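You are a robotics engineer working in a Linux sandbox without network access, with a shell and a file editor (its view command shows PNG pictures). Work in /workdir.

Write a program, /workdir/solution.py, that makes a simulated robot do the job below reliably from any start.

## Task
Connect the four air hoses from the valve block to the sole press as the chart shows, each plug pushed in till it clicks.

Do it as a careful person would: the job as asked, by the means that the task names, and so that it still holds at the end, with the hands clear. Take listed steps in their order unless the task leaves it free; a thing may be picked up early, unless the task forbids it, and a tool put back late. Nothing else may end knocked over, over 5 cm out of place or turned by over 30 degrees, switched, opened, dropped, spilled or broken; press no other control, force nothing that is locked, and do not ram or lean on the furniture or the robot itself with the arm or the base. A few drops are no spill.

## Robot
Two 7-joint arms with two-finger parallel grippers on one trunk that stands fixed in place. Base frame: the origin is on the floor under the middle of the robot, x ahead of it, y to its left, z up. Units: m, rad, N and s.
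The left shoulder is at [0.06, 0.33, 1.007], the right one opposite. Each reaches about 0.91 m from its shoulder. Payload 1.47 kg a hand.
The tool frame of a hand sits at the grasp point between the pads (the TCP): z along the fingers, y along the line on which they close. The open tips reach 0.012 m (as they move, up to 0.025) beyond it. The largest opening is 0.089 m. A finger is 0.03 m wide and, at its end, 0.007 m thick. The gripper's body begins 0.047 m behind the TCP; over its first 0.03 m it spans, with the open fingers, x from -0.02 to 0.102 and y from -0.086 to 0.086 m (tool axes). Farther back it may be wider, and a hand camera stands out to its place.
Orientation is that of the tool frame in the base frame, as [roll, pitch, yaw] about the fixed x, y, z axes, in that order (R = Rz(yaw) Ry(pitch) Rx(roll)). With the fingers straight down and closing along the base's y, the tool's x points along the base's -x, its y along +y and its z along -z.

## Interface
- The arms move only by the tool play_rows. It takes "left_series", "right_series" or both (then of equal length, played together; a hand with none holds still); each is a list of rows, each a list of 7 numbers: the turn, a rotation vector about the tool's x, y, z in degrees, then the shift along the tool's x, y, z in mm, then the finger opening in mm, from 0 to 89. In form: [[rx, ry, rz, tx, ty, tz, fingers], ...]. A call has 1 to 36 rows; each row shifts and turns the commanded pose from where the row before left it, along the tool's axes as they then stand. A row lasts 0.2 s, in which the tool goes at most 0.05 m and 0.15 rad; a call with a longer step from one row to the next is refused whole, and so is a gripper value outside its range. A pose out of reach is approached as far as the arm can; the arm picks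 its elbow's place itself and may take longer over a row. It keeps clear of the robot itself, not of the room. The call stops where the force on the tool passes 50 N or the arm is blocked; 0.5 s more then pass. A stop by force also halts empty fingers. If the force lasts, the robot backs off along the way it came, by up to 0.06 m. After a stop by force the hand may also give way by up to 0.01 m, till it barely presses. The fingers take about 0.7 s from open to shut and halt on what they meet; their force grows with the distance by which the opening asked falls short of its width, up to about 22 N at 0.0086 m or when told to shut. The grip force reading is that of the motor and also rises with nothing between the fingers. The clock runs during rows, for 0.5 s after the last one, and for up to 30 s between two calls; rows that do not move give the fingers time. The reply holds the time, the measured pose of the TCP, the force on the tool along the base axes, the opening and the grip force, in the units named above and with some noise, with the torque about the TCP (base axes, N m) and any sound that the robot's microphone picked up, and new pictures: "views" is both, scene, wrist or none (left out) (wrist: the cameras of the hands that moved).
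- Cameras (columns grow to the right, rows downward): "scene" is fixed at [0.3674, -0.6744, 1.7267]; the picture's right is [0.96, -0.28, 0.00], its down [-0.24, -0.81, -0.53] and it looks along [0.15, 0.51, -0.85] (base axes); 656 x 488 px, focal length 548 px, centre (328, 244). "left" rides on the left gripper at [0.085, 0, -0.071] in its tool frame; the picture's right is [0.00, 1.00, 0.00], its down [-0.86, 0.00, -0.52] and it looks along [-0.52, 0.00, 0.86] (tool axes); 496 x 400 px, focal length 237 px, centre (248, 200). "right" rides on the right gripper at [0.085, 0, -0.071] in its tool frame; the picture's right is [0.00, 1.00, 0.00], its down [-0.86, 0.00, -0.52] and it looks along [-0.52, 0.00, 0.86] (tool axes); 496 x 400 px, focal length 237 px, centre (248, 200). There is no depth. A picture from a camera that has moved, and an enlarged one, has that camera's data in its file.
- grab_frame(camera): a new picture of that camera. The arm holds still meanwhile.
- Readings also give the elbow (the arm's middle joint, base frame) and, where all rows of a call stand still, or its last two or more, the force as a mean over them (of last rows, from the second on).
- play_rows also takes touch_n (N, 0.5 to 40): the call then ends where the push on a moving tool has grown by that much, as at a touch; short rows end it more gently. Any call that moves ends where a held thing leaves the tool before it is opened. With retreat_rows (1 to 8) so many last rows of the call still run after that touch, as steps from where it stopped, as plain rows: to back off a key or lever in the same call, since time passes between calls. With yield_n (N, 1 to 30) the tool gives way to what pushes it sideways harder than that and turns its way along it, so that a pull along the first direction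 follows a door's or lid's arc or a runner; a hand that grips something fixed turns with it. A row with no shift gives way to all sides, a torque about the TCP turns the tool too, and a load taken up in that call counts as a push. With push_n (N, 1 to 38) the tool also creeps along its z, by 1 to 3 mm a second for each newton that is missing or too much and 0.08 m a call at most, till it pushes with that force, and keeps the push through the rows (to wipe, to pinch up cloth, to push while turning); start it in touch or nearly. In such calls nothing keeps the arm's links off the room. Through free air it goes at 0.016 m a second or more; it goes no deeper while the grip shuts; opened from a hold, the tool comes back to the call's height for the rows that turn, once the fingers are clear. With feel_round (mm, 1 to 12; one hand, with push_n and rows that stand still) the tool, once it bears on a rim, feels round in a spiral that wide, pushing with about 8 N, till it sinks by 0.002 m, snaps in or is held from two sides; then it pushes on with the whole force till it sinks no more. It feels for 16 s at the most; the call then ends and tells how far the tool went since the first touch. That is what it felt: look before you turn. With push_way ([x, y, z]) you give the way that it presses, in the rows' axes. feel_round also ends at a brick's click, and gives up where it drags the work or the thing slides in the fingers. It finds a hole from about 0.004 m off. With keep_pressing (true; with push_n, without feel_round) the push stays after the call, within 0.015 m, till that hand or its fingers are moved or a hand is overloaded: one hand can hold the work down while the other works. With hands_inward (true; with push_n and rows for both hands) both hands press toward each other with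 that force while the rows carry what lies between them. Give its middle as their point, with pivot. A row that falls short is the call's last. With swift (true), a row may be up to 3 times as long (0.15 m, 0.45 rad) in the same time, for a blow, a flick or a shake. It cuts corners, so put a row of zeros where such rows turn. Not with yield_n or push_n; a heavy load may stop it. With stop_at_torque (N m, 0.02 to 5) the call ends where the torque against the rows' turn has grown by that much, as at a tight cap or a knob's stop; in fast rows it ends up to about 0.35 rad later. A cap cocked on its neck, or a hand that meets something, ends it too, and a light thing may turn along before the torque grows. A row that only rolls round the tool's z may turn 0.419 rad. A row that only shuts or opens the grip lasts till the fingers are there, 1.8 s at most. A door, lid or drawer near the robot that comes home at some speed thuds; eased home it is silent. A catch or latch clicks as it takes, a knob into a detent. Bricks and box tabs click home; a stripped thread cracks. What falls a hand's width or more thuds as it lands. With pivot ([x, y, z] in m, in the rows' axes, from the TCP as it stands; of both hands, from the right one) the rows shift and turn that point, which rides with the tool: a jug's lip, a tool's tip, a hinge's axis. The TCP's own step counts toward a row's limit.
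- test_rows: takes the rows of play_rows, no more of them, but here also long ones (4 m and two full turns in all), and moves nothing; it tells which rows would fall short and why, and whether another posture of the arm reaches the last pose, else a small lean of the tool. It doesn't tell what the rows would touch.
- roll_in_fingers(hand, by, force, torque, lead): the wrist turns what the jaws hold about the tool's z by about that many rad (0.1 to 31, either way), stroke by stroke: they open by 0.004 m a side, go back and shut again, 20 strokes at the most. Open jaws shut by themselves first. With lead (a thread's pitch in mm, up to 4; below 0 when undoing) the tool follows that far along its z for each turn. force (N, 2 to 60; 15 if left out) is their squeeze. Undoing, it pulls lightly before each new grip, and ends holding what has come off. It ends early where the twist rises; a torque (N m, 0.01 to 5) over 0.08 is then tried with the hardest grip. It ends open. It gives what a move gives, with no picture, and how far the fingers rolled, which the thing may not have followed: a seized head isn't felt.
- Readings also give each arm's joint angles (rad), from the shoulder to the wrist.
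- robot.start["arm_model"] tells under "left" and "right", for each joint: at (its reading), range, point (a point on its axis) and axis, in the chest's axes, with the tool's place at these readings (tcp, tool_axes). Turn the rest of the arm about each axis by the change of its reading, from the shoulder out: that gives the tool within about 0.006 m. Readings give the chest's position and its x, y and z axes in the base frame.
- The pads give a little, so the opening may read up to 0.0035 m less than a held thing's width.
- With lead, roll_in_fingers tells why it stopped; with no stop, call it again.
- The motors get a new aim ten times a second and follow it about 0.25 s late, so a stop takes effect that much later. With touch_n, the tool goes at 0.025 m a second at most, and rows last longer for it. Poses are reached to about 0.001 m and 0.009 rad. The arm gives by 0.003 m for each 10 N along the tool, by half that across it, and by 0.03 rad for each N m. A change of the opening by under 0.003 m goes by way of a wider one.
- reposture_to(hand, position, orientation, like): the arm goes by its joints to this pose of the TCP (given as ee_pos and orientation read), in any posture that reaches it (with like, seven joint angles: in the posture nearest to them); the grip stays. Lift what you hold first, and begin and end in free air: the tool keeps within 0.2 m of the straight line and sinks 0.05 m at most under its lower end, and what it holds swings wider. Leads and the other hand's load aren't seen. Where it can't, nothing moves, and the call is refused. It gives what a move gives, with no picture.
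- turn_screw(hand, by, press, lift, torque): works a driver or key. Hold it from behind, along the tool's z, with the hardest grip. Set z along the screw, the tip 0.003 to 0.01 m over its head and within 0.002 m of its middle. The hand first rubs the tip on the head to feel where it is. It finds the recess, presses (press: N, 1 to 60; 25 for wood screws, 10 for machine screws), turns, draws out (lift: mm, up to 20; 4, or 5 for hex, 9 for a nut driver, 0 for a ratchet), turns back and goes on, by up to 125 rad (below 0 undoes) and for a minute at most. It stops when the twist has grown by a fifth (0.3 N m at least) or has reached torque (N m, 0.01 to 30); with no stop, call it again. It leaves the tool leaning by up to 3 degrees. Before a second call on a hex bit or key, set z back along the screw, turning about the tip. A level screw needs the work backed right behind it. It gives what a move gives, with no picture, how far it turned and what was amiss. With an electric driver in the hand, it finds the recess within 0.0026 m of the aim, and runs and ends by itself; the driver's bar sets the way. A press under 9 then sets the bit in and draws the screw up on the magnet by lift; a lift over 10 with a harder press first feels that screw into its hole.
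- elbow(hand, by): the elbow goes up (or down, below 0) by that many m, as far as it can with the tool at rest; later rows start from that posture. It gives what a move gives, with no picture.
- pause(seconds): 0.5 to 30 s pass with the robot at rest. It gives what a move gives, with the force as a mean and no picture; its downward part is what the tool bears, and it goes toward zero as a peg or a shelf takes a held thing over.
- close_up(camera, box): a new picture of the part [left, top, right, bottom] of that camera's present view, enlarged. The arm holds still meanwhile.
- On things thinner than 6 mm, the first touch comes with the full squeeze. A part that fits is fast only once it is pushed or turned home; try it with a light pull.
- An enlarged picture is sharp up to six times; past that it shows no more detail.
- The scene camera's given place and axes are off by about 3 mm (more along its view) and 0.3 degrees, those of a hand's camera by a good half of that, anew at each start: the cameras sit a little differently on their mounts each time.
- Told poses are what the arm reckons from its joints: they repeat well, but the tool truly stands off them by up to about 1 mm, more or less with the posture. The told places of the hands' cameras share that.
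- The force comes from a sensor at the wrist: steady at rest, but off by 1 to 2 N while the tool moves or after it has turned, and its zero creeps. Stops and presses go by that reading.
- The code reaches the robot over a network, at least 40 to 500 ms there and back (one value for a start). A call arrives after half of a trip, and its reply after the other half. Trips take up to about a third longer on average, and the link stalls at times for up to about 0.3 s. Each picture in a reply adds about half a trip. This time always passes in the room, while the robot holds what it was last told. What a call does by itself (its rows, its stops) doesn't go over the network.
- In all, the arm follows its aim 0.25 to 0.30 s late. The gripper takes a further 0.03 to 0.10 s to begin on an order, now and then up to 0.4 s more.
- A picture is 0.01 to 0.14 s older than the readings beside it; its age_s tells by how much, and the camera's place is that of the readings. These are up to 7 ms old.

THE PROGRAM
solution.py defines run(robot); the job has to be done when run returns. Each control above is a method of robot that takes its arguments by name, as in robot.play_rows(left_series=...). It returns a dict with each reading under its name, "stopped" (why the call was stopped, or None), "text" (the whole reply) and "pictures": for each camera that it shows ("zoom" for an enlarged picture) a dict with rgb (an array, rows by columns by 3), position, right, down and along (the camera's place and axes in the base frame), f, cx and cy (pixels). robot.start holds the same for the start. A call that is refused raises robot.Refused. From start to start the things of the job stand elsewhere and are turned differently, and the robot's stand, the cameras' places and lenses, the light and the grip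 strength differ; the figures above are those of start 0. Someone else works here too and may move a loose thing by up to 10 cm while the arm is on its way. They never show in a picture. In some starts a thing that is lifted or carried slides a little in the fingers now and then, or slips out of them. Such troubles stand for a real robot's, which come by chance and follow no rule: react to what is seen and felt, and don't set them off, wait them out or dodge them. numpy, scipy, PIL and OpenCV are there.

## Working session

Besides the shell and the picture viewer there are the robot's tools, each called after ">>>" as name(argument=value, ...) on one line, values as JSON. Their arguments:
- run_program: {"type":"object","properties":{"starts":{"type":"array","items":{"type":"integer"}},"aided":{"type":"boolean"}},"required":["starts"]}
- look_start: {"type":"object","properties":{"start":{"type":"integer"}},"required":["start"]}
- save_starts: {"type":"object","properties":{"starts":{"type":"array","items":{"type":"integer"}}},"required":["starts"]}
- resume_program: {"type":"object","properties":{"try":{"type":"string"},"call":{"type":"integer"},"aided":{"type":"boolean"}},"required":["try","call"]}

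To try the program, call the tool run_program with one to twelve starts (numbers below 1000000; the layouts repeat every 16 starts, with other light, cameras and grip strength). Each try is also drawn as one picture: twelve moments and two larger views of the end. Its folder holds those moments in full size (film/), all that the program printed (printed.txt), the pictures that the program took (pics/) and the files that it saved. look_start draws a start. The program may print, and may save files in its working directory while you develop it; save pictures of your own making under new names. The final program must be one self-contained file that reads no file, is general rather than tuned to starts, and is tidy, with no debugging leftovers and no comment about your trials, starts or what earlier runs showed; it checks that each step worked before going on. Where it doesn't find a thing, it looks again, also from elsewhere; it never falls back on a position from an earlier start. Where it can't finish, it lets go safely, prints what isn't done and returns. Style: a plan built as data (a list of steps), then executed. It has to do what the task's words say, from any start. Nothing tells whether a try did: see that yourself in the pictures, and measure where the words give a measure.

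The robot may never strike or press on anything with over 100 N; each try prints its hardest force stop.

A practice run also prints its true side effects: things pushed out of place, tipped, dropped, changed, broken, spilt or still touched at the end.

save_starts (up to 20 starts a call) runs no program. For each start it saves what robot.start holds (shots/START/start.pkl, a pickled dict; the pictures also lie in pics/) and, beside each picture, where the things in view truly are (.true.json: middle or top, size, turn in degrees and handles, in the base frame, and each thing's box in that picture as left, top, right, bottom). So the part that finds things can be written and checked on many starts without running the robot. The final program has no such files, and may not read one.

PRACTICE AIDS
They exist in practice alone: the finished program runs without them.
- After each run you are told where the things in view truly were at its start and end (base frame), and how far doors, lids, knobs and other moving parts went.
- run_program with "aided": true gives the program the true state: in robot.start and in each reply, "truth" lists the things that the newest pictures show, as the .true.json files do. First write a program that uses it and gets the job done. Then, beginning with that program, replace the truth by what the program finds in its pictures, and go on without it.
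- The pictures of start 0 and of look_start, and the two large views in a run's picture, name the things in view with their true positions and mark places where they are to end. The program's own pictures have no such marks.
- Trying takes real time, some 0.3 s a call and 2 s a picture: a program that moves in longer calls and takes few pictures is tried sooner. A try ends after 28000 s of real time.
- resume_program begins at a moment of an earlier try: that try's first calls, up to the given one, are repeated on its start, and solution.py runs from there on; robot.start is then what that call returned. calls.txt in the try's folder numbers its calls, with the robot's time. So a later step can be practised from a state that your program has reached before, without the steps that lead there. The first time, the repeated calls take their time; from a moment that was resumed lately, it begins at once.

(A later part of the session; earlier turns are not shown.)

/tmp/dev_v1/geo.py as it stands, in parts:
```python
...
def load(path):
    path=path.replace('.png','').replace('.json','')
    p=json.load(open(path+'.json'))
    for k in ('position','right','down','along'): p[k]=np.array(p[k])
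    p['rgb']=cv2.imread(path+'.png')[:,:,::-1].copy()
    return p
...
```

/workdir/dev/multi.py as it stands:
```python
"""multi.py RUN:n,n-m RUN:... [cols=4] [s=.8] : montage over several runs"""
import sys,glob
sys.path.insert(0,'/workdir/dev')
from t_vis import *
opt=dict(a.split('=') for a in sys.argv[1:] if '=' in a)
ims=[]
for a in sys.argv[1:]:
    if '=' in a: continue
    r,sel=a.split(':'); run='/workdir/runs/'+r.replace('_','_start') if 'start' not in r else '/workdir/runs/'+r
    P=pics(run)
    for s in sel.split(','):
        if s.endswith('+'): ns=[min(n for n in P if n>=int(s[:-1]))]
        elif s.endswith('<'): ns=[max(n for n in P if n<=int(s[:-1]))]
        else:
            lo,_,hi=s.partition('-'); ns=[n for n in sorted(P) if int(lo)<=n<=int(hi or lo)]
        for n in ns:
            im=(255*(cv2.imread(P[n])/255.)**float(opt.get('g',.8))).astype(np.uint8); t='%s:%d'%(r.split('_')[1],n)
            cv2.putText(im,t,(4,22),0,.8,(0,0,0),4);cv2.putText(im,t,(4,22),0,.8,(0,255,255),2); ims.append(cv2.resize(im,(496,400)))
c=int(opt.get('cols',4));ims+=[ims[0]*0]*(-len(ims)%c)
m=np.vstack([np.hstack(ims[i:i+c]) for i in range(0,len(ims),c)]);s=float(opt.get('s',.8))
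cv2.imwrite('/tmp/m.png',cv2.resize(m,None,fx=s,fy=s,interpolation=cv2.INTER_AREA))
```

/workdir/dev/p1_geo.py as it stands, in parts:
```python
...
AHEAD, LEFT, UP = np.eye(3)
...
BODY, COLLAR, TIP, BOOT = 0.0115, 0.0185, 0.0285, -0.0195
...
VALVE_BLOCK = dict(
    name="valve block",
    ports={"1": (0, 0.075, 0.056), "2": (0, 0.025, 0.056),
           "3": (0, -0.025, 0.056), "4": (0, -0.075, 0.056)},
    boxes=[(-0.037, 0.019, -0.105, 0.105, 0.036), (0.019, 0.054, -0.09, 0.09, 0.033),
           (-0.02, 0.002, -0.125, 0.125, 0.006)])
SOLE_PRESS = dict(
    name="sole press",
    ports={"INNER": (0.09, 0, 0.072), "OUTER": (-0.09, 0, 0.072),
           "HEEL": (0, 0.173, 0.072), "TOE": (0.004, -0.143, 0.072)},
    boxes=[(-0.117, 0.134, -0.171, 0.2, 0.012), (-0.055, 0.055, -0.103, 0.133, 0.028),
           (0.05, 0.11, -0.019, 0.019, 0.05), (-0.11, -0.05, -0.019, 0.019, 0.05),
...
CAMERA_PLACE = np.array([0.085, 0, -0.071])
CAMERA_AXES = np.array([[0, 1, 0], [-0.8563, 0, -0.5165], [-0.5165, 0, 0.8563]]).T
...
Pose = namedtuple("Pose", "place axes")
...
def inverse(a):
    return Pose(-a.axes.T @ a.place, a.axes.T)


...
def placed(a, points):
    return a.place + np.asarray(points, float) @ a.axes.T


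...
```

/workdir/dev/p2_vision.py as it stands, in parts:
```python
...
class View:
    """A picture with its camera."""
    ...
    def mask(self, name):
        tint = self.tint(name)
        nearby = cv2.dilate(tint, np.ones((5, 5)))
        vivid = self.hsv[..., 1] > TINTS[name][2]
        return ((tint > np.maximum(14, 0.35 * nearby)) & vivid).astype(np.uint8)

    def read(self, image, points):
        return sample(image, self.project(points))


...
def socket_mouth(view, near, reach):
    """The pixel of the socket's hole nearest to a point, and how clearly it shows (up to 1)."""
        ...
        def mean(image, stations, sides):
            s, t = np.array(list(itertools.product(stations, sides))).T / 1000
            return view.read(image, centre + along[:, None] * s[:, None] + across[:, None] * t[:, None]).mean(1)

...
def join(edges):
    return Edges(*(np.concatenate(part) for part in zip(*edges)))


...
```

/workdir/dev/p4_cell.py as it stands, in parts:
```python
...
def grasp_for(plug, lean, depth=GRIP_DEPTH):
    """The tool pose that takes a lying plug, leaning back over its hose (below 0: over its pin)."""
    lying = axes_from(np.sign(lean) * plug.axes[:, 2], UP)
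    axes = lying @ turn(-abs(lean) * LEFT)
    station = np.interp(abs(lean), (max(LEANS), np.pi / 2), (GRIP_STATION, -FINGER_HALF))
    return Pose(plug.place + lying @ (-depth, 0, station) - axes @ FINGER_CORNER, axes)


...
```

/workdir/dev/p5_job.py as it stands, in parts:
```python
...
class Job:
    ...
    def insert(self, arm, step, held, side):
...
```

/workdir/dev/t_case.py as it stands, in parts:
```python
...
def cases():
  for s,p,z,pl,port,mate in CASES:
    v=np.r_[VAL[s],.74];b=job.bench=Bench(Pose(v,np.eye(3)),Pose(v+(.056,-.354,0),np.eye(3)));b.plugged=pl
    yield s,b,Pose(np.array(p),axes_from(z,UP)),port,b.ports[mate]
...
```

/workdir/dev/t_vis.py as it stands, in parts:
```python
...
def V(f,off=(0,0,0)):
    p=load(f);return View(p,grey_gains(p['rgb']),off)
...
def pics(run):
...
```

```bash
cd /workdir && cat > /tmp/f.py <<'E'
import sys; sys.path.insert(0,'dev')
from t_vis import *
P=pics('016_start6')
ims=[]
for n in (80,82,[k for k,f in P.items() if 'zoom' not in f][0]):
  v=V(P[n]);tool=Pose(v.eye-v.axes@CAMERA_AXES.T@CAMERA_PLACE,v.axes@CAMERA_AXES.T)
  for x in (0.015,):
    Z,Y=np.mgrid[35:-70:-.2,-50:100:.2]/1000
    im=v.read(v.rgb,placed(tool,np.dstack([0*Z+x,Y,Z])))
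    im=np.ascontiguousarray((255*np.clip(im/255,0,1)**.5).astype(np.uint8)[...,::-1])
    for y in range(-50,100,10): cv2.line(im,((y+50)*5,0),((y+50)*5,999),(0,0,255) if y%50==0 else (0,200,200),1)
    for z in range(30,-70,-10): cv2.line(im,(0,(35-z)*5),(999,(35-z)*5),(0,0,255) if z%50==0 else (0,200,200),1)
    ims.append(im)
cv2.imwrite('/tmp/m.png',np.hstack(ims[1:]))
E
python /tmp/f.py
```

```text
(no output)
```

View /tmp/m.png

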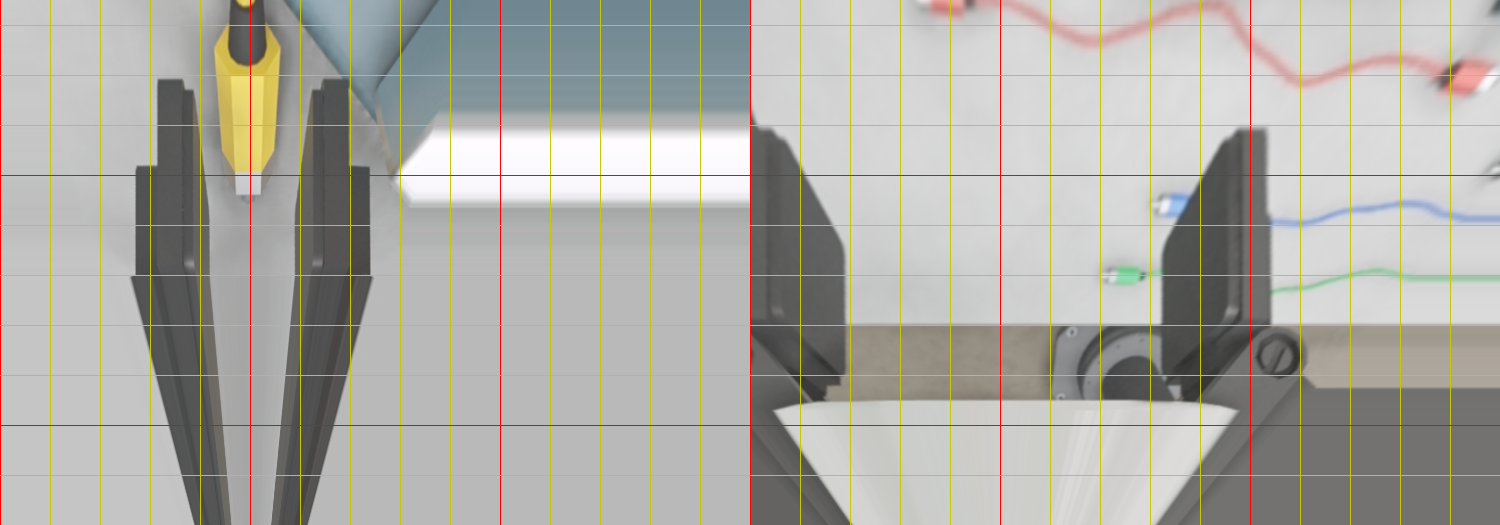

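```bash
cd /workdir && cat runs/01[56]*/printed.txt | grep -B1 -E "grip (left|right) 0 " | grep -oE "row [0-9]+ \((left|right)" | sort | uniq -c | sort -k3n | tr '\n' ';'; python - <<'E'
import sys; sys.path.insert(0,'dev')
from t_case import *
import numpy as np
for i,(s,b,plug,port,tail) in enumerate(cases()):
    if i==3:
        g=grasp_for(plug,np.radians(-88)); print(g.place)
        g=Pose(np.array([.5722,-.0991,.7772]),g.axes)
        O=np.array([.621,-.139,.812])
        print(placed(inverse(g),[O,O+(-.019,.019,-.022)]))
E
ls runs/016_start6/film; sed -n 84,88p runs/016_start6/calls.txt
```

```text
      1 row 4 (right;      1 row 5 (right;      3 row 5 (left;      1 row 6 (left;      1 row 9 (left;      3 row 10 (right;      1 row 13 (left;      1 row 13 (right;      3 row 14 (right;      5 row 14 (left;      4 row 15 (left;     16 row 15 (right;     22 row 16 (right;     40 row 16 (left;[ 0.572 -0.099  0.771]
[[ 0.027  0.061 -0.028]
 [ 0.016  0.034 -0.008]]
00_0s.png
01_24s.png
02_62s.png
03_89s.png
04_123s.png
05_168s.png
06_245s.png
07_312s.png
08_391s.png
09_490s.png
10_677s.png
11_761s.png
84 146.2 s play_rows
85 149.2 s play_rows
86 150.4 s play_rows
87 152.1 s play_rows
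88 153.8 s play_rows
```

```bash
cd /workdir && python dev/multi.py 016_4:322-342,401-410 016_2:124-142,636-657,717-740,905-932 cols=5 s=.62; grep -B3 -A8 -E "row [4569] " runs/016_start[23]/printed.txt | grep -A6 -B2 "grip .* 0 " | grep -v "supports\|socket" | sed 's/runs.016_start//; s/printed.txt//; s/: the force.*//' | cut -c1-130 | head -40
```

```text
2/-  #374 t=658 rests -> [P([0.4015 0.0897 0.7477] z=[-0.239 -0.971 -0.   ]), P([0.4215 0.0896 0.7477] z=[-0.209 -0.978 -0.   ]), 
2/-  #374 t=658 removals -> [R(left c-1.5 l-88 s0), R(left c-1.5 l88 s0), R(left c-1.2 l-88 s0), R(left c-1.2 l88 s0)]
2/-   #382 grip left 0 [0.5328 0.2347 0.9192] w 0.0035 27.8 q [ 0.09  0.11  0.12  2.05 -0.06  1.    1.93]
2/:   #383 play_rows stopped in row 5 (left hand)
2/-  #384 t=693 lay_down -> None
2/-  #384 t=693 draw_out -> None
2/-   #385 grip left 0.024 [0.5275 0.2378 0.9109] w 0.0235 0.4 q [ 0.1   0.1   0.12  2.09 -0.06  0.98  1.93]
2/-#388 t=706 STEP ('green', 'INNER', '1')
--
2/-  #1112 t=2106 rests -> [P([0.4015 0.0897 0.7477] z=[-0.239 -0.971 -0.   ]), P([0.4215 0.0896 0.7477] z=[-0.209 -0.978 -0.   ])
2/-  #1112 t=2106 removals -> [R(left c-1.5 l-88 s0), R(left c-1.5 l88 s0), R(left c-1.2 l-88 s0), R(left c-1.2 l88 s0)]
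2/-   #1119 grip left 0 [0.5109 0.239  0.9032] w 0.0033 27.8 q [ 0.12  0.05  0.1   2.17 -0.04  0.93  2.05]
2/:   #1120 play_rows stopped in row 4 (left hand)
2/-  #1121 t=2139 lay_down -> None
2/-  #1121 t=2139 draw_out -> None
2/-   #1122 grip left 0.024 [0.5105 0.2432 0.8934] w 0.0244 0.0 q [ 0.11  0.07  0.09  2.18 -0.04  0.91  2.05]
2/-#1125 t=2152 STEP ('green', 'INNER', '1')
```

View /tmp/m.png

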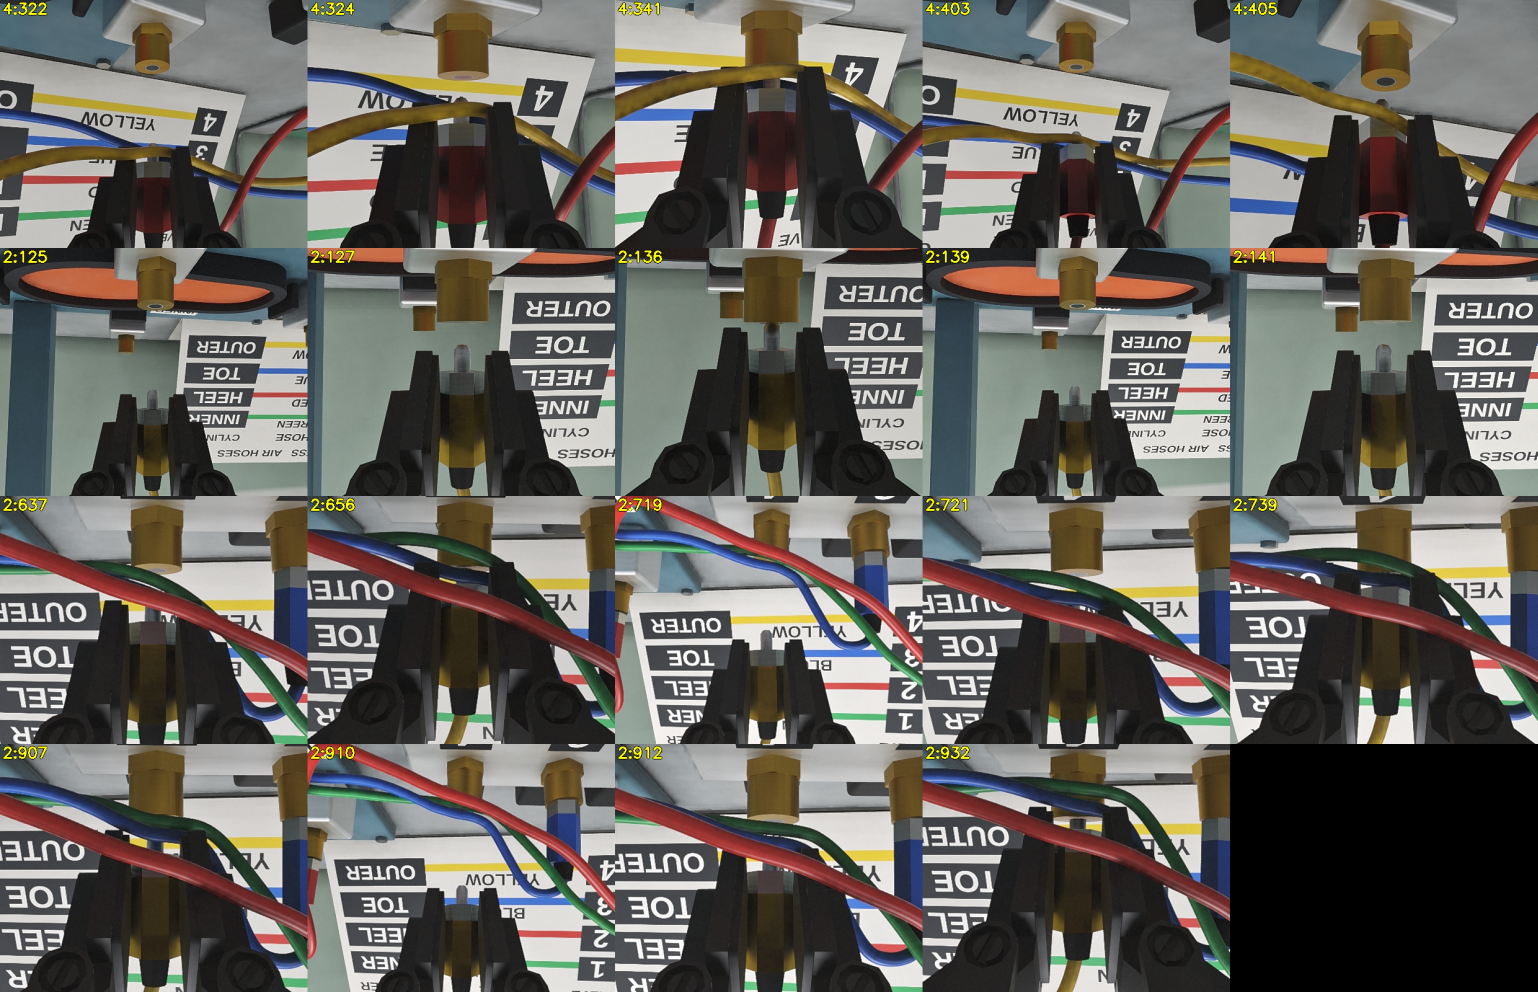

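```bash
cd /workdir && cat > dev/t_insp.py <<'E'
import sys; sys.path.insert(0,'dev')
from t_vis import *
import re
for run in sorted(sum((glob.glob('/workdir/runs/%s*'%a) for a in sys.argv[1:]),[])):
    txt=open(run+'/printed.txt').read()
    if not 'inspect' in txt: continue
    log=pickle.load(open(glob.glob(run+'/**/log.pkl',recursive=True)[0],'rb'));st=[e for e in log if e[0]=='state'][0]
    P=pics(run);C={'1':'green','2':'red','3':'blue','4':'yellow','HEEL':'red','TOE':'blue','OUTER':'yellow','INNER':'green'}
    for m in re.finditer(r'#(\d+) t=\d+ inspect',txt):
        n=int(m.group(1))
        for k in [k for k in P if n-13<k<=n]:
            p=load(P[k]);best=None
            for F,pose in zip((VALVE_BLOCK,SOLE_PRESS),st[2]):
                pose=Pose(*pose)
                if abs(p['position'][1]-pose.place[1])>.12 or p['position'][2]<1.05: continue
                v=View(p,*st[4][0 if pose.place[1]>0 else 1]);out=[]
                for name,q in F['ports'].items():
                    q=placed(pose,q);body=q+np.linspace(COLLAR-BODY,COLLAR+BODY,12)[:,None]*UP
                    sh=max(v.read(v.mask(C[name]),body+s*LEFT).mean() for s in(-.004,0,.004))
                    out.append('%s %.2f/%.2f/%.2f'%(name[0],v.read(v.mask(C[name]),body).mean(),sh,socket_mouth(v,q,-.006)[1]))
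                print(run[-10:],k,' | '.join(out))
E
OMP_NUM_THREADS=1 python dev/t_insp.py 015 016
```

```text
015_start0 357 1 1.00/1.00/0.02 | 2 0.92/1.00/0.01 | 3 0.92/1.00/0.01 | 4 0.89/1.00/0.41
015_start0 360 I 0.92/1.00/0.17 | O 0.85/1.00/0.38 | H 0.93/1.00/0.02 | T 0.91/1.00/0.01
015_start1 370 1 0.91/1.00/0.00 | 2 0.83/1.00/0.01 | 3 0.88/1.00/0.00 | 4 0.86/1.00/0.28
015_start1 374 I 0.92/1.00/0.15 | O 0.86/1.00/0.18 | H 0.95/1.00/0.00 | T 0.83/0.99/0.00
015_start4 600 1 0.00/0.00/0.17 | 2 0.92/1.00/0.03 | 3 0.93/1.00/0.08 | 4 0.83/1.00/0.19
015_start4 603 I 0.00/0.00/0.18 | O 0.75/1.00/0.27 | H 0.48/0.58/0.03 | T 0.85/1.00/0.01
015_start4 605 I 0.00/0.00/0.17 | O 0.73/0.91/0.37 | H 0.38/0.57/0.00 | T 0.84/1.00/0.00
015_start4 607 I 0.00/0.00/0.09 | O 0.69/0.90/0.41 | H 0.66/0.75/0.00 | T 0.79/1.00/0.00
015_start4 897 1 0.00/0.00/0.17 | 2 0.92/1.00/0.07 | 3 0.96/1.00/0.07 | 4 0.86/0.95/0.19
015_start4 900 I 0.00/0.00/0.15 | O 0.75/1.00/0.29 | H 0.48/0.64/0.02 | T 0.83/1.00/0.00
015_start4 902 I 0.00/0.00/0.17 | O 0.70/0.91/0.35 | H 0.42/0.57/0.00 | T 0.84/1.00/0.01
015_start4 904 I 0.00/0.00/0.10 | O 0.70/0.88/0.34 | H 0.65/0.75/0.00 | T 0.76/1.00/0.01
015_start5 349 1 0.96/1.00/0.06 | 2 0.92/1.00/0.01 | 3 0.89/1.00/0.00 | 4 0.94/0.96/0.15
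015_start5 352 I 0.83/1.00/0.09 | O 0.75/0.92/0.29 | H 0.83/0.94/0.01 | T 0.83/1.00/0.00
016_start2 489 1 0.00/0.00/0.19 | 2 0.83/0.99/0.10 | 3 0.84/1.00/0.02 | 4 0.13/0.42/0.37
016_start2 492 1 0.00/0.00/0.23 | 2 0.41/0.84/0.05 | 3 0.83/1.00/0.00 | 4 0.18/0.30/0.30
016_start2 495 I 0.00/0.00/0.19 | O 0.80/0.92/0.05 | H 0.92/1.00/0.00 | T 0.83/0.97/0.00
016_start2 1167 1 0.87/1.00/0.00 | 2 0.77/1.00/0.01 | 3 0.18/0.50/0.04 | 4 0.82/0.86/0.24
016_start2 1170 1 0.94/1.00/0.04 | 2 0.86/1.00/0.02 | 3 0.82/1.00/0.00 | 4 0.83/0.92/0.20
016_start2 1173 I 0.90/1.00/0.11 | O 0.67/0.78/0.49 | H 0.86/1.00/0.00 | T 0.83/1.00/0.00
016_start3 378 1 0.82/1.00/0.00 | 2 0.80/1.00/0.00 | 3 0.34/0.49/0.00 | 4 0.24/0.41/0.38
016_start3 380 1 0.87/1.00/0.00 | 2 0.74/1.00/0.00 | 3 0.75/0.91/0.00 | 4 0.32/0.38/0.37
016_start3 382 1 0.98/0.98/0.01 | 2 0.75/0.99/0.00 | 3 0.55/0.55/0.01 | 4 0.25/0.44/0.46
016_start3 385 I 0.95/0.95/0.02 | O 0.67/0.94/0.36 | H 0.82/0.96/0.00 | T 0.79/0.98/0.00
016_start3 681 1 0.83/1.00/0.00 | 2 0.81/1.00/0.00 | 3 0.94/1.00/0.00 | 4 0.00/0.00/0.18
016_start3 684 I 0.88/1.00/0.00 | O 0.53/0.69/0.24 | H 0.38/0.60/0.00 | T 0.77/0.99/0.00
016_start3 686 I 0.89/1.00/0.04 | O 0.34/0.54/0.37 | H 0.38/0.62/0.00 | T 0.85/0.97/0.00
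016_start3 688 I 0.91/1.00/0.00 | O 0.54/0.91/0.46 | H 0.50/0.62/0.00 | T 0.83/1.00/0.00
016_start4 554 1 0.85/1.00/0.00 | 2 0.80/0.98/0.00 | 3 0.77/1.00/0.02 | 4 0.79/1.00/0.36
016_start4 557 I 0.79/1.00/0.05 | O 0.72/0.87/0.31 | H 0.83/0.97/0.01 | T 0.88/1.00/0.00
016_start6 373 1 0.89/1.00/0.02 | 2 0.90/1.00/0.02 | 3 0.90/1.00/0.03 | 4 0.90/1.00/0.29
016_start6 376 I 0.84/1.00/0.16 | O 0.90/0.98/0.09 | H 0.83/0.98/0.00 | T 0.80/1.00/0.00
016_start7 346 1 0.87/1.00/0.07 | 2 0.92/1.00/0.05 | 3 1.00/1.00/0.07 | 4 1.00/1.00/0.17
016_start7 349 I 0.92/1.00/0.15 | O 0.70/0.81/0.02 | H 0.92/1.00/0.00 | T 0.85/1.00/0.00
016_start8 324 1 0.83/1.00/0.01 | 2 0.78/1.00/0.02 | 3 0.79/1.00/0.01 | 4 0.75/0.89/0.47
016_start8 327 I 0.92/1.00/0.25 | O 0.95/1.00/0.36 | H 0.97/1.00/0.01 | T 0.83/1.00/0.00
016_start9 453 1 0.92/1.00/0.08 | 2 0.90/1.00/0.04 | 3 0.92/1.00/0.03 | 4 0.92/1.00/0.18
016_start9 456 I 0.90/1.00/0.32 | O 0.24/0.31/0.21 | H 0.83/0.99/0.01 | T 0.85/1.00/0.01
016_start9 494 1 0.92/1.00/0.07 | 2 0.90/1.00/0.03 | 3 0.92/1.00/0.03 | 4 0.92/1.00/0.20
016_start9 497 I 0.88/1.00/0.28 | O 0.75/0.98/0.34 | H 0.50/0.53/0.01 | T 0.83/1.00/0.02
016_start9 499 I 0.92/1.00/0.14 | O 0.83/1.00/0.28 | H 0.35/0.49/0.06 | T 0.93/0.96/0.07
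016_start9 501 I 0.87/1.00/0.24 | O 0.82/0.99/0.40 | H 0.83/0.84/0.01 | T 0.83/1.00/0.02
```

```bash
cd /workdir && python dev/multi.py 016_10:29-46,57-72,98-108 cols=5 s=.62; grep -E "rests|grip .* 0 " runs/016_start10/printed.txt | cut -c1-150
```

```text
  #39 t=45 rests -> [P([ 0.518  -0.4493  0.747 ] z=[-0.006 -1.    -0.   ]), P([ 0.498  -0.4492  0.747 ] z=[-0.026 -1.    -0.   ]), P([ 0.4981 -0.4192 
   #50 grip right 0 [ 0.5566 -0.4546  0.7708] w 0.016 22.0 q [-0.27  0.44  0.01  2.06  0.04  0.64 -1.98]
   #74 grip right 0 [ 0.5194 -0.4584  0.7694] w 0.016 21.9 q [ 0.15  0.51 -0.14  2.09 -0.92  0.96  2.45]
  #103 t=160 rests -> [P([ 0.4788 -0.1792  0.747 ] z=[-0.68   0.734 -0.   ]), P([ 0.4787 -0.2092  0.747 ] z=[-0.879  0.477 -0.   ]), P([0.5393 0.0006 
```

View /tmp/m.png

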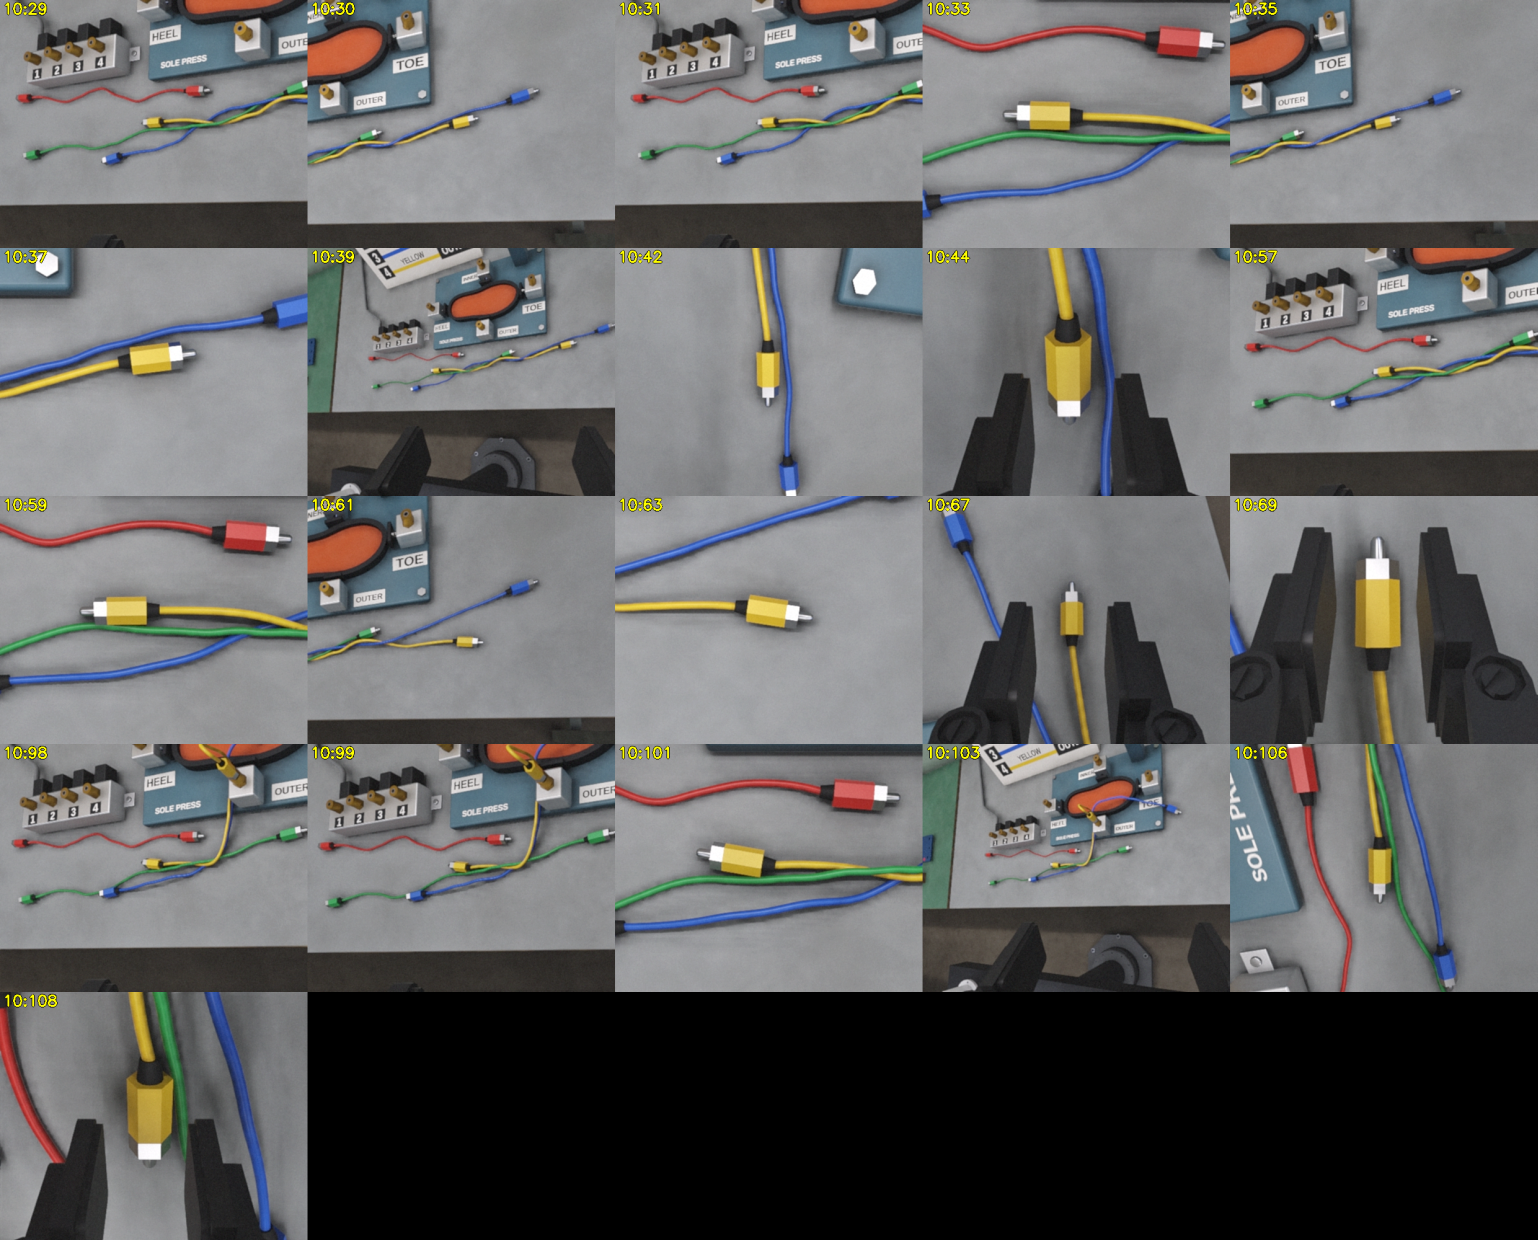

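```bash
cd /workdir && for s in 3 2; do grep -v "supports\|socket\|aim-pose" runs/016_start$s/printed.txt | grep -B9 "sits badly" | sed 's/: the force.*//' | cut -c1-120 | grep -v "lay_down"; done | sed -n '1,10p;21,50p'; python dev/multi.py 016_3:302-330 016_2:596-612,1004-1028 cols=6 s=.55
```

```text
  #313 t=534 measure_plug green -> P([0.5692 0.0121 0.7576] z=[-0.485 -0.78  -0.395] room 1.000)
  #314 t=538 find_plugs green -> [P([0.5692 0.0121 0.7576] z=[-0.485 -0.78  -0.395] room 1.000)]
  #314 t=538 best_routes -> [R(left c4.9 l45 s190)]
  #317 t=543 measure_plug green -> P([0.5695 0.0132 0.7581] z=[-0.484 -0.786 -0.385] room 1.000)
  #319 t=545 measure_plug green -> P([0.5698 0.0129 0.7563] z=[-0.469 -0.77  -0.433] room 1.000)
   #324 grip left 0 [0.5661 0.0075 0.7739] w 0.016 26.7 q [ 0.41  0.7   0.07  1.64  0.38  0.87 -1.9 ]
  #325 t=554 measure_held -> P([-0.0096  0.      0.0149] z=[0.688 0.015 0.726])
   #329 play_rows stopped in row 25 (left hand)
Setback: the green plug sits badly in the fingers.
--
  #594 t=1183 best_routes -> [R(right c3.4 l45 s190), R(left c6.6 l45 s190)]
  #597 t=1190 measure_plug yellow -> P([0.4728 0.1603 0.7524] z=[ 0.628  0.753 -0.198] room 1.000)
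  #599 t=1192 measure_plug yellow -> P([0.4724 0.1604 0.7519] z=[ 0.625  0.75  -0.217] room 1.000)
   #603 play_rows stopped in row 16 (right hand)
   #605 grip right 0 [0.473  0.1606 0.7702] w 0.0161 28.1 q [ 0.86  0.65  0.    2.01 -0.02 -0.09  0.01]
  #606 t=1203 measure_held -> P([-0.0103  0.0005  0.0156] z=[0.717 0.011 0.697])
   #611 play_rows stopped in row 25 (right hand)
Setback: the yellow plug sits badly in the fingers.
--
  #1011 t=1881 find_plugs green -> [P([ 0.4781 -0.0572  0.7489] z=[-0.285 -0.958  0.022] room 1.000), P([0.4373 0.3321 0
  #1011 t=1881 best_routes -> [R(left c3.2 l53 s140)]
  #1014 t=1889 measure_plug green -> P([0.4374 0.3316 0.7523] z=[-0.893  0.403 -0.2  ] room 1.000)
  #1016 t=1891 measure_plug green -> P([0.4372 0.3318 0.7524] z=[-0.892  0.4   -0.212] room 1.000)
   #1020 play_rows stopped in row 16 (left hand)
   #1022 grip left 0 [0.4335 0.3332 0.7703] w 0.0161 27.7 q [ 0.1   0.34 -0.03  2.21 -0.16  1.01  2.91]
  #1023 t=1901 measure_held -> P([-0.011  -0.0002  0.0143] z=[ 0.795 -0.007  0.607])
   #1027 play_rows stopped in row 25 (left hand)
Setback: the green plug sits badly in the fingers.
```

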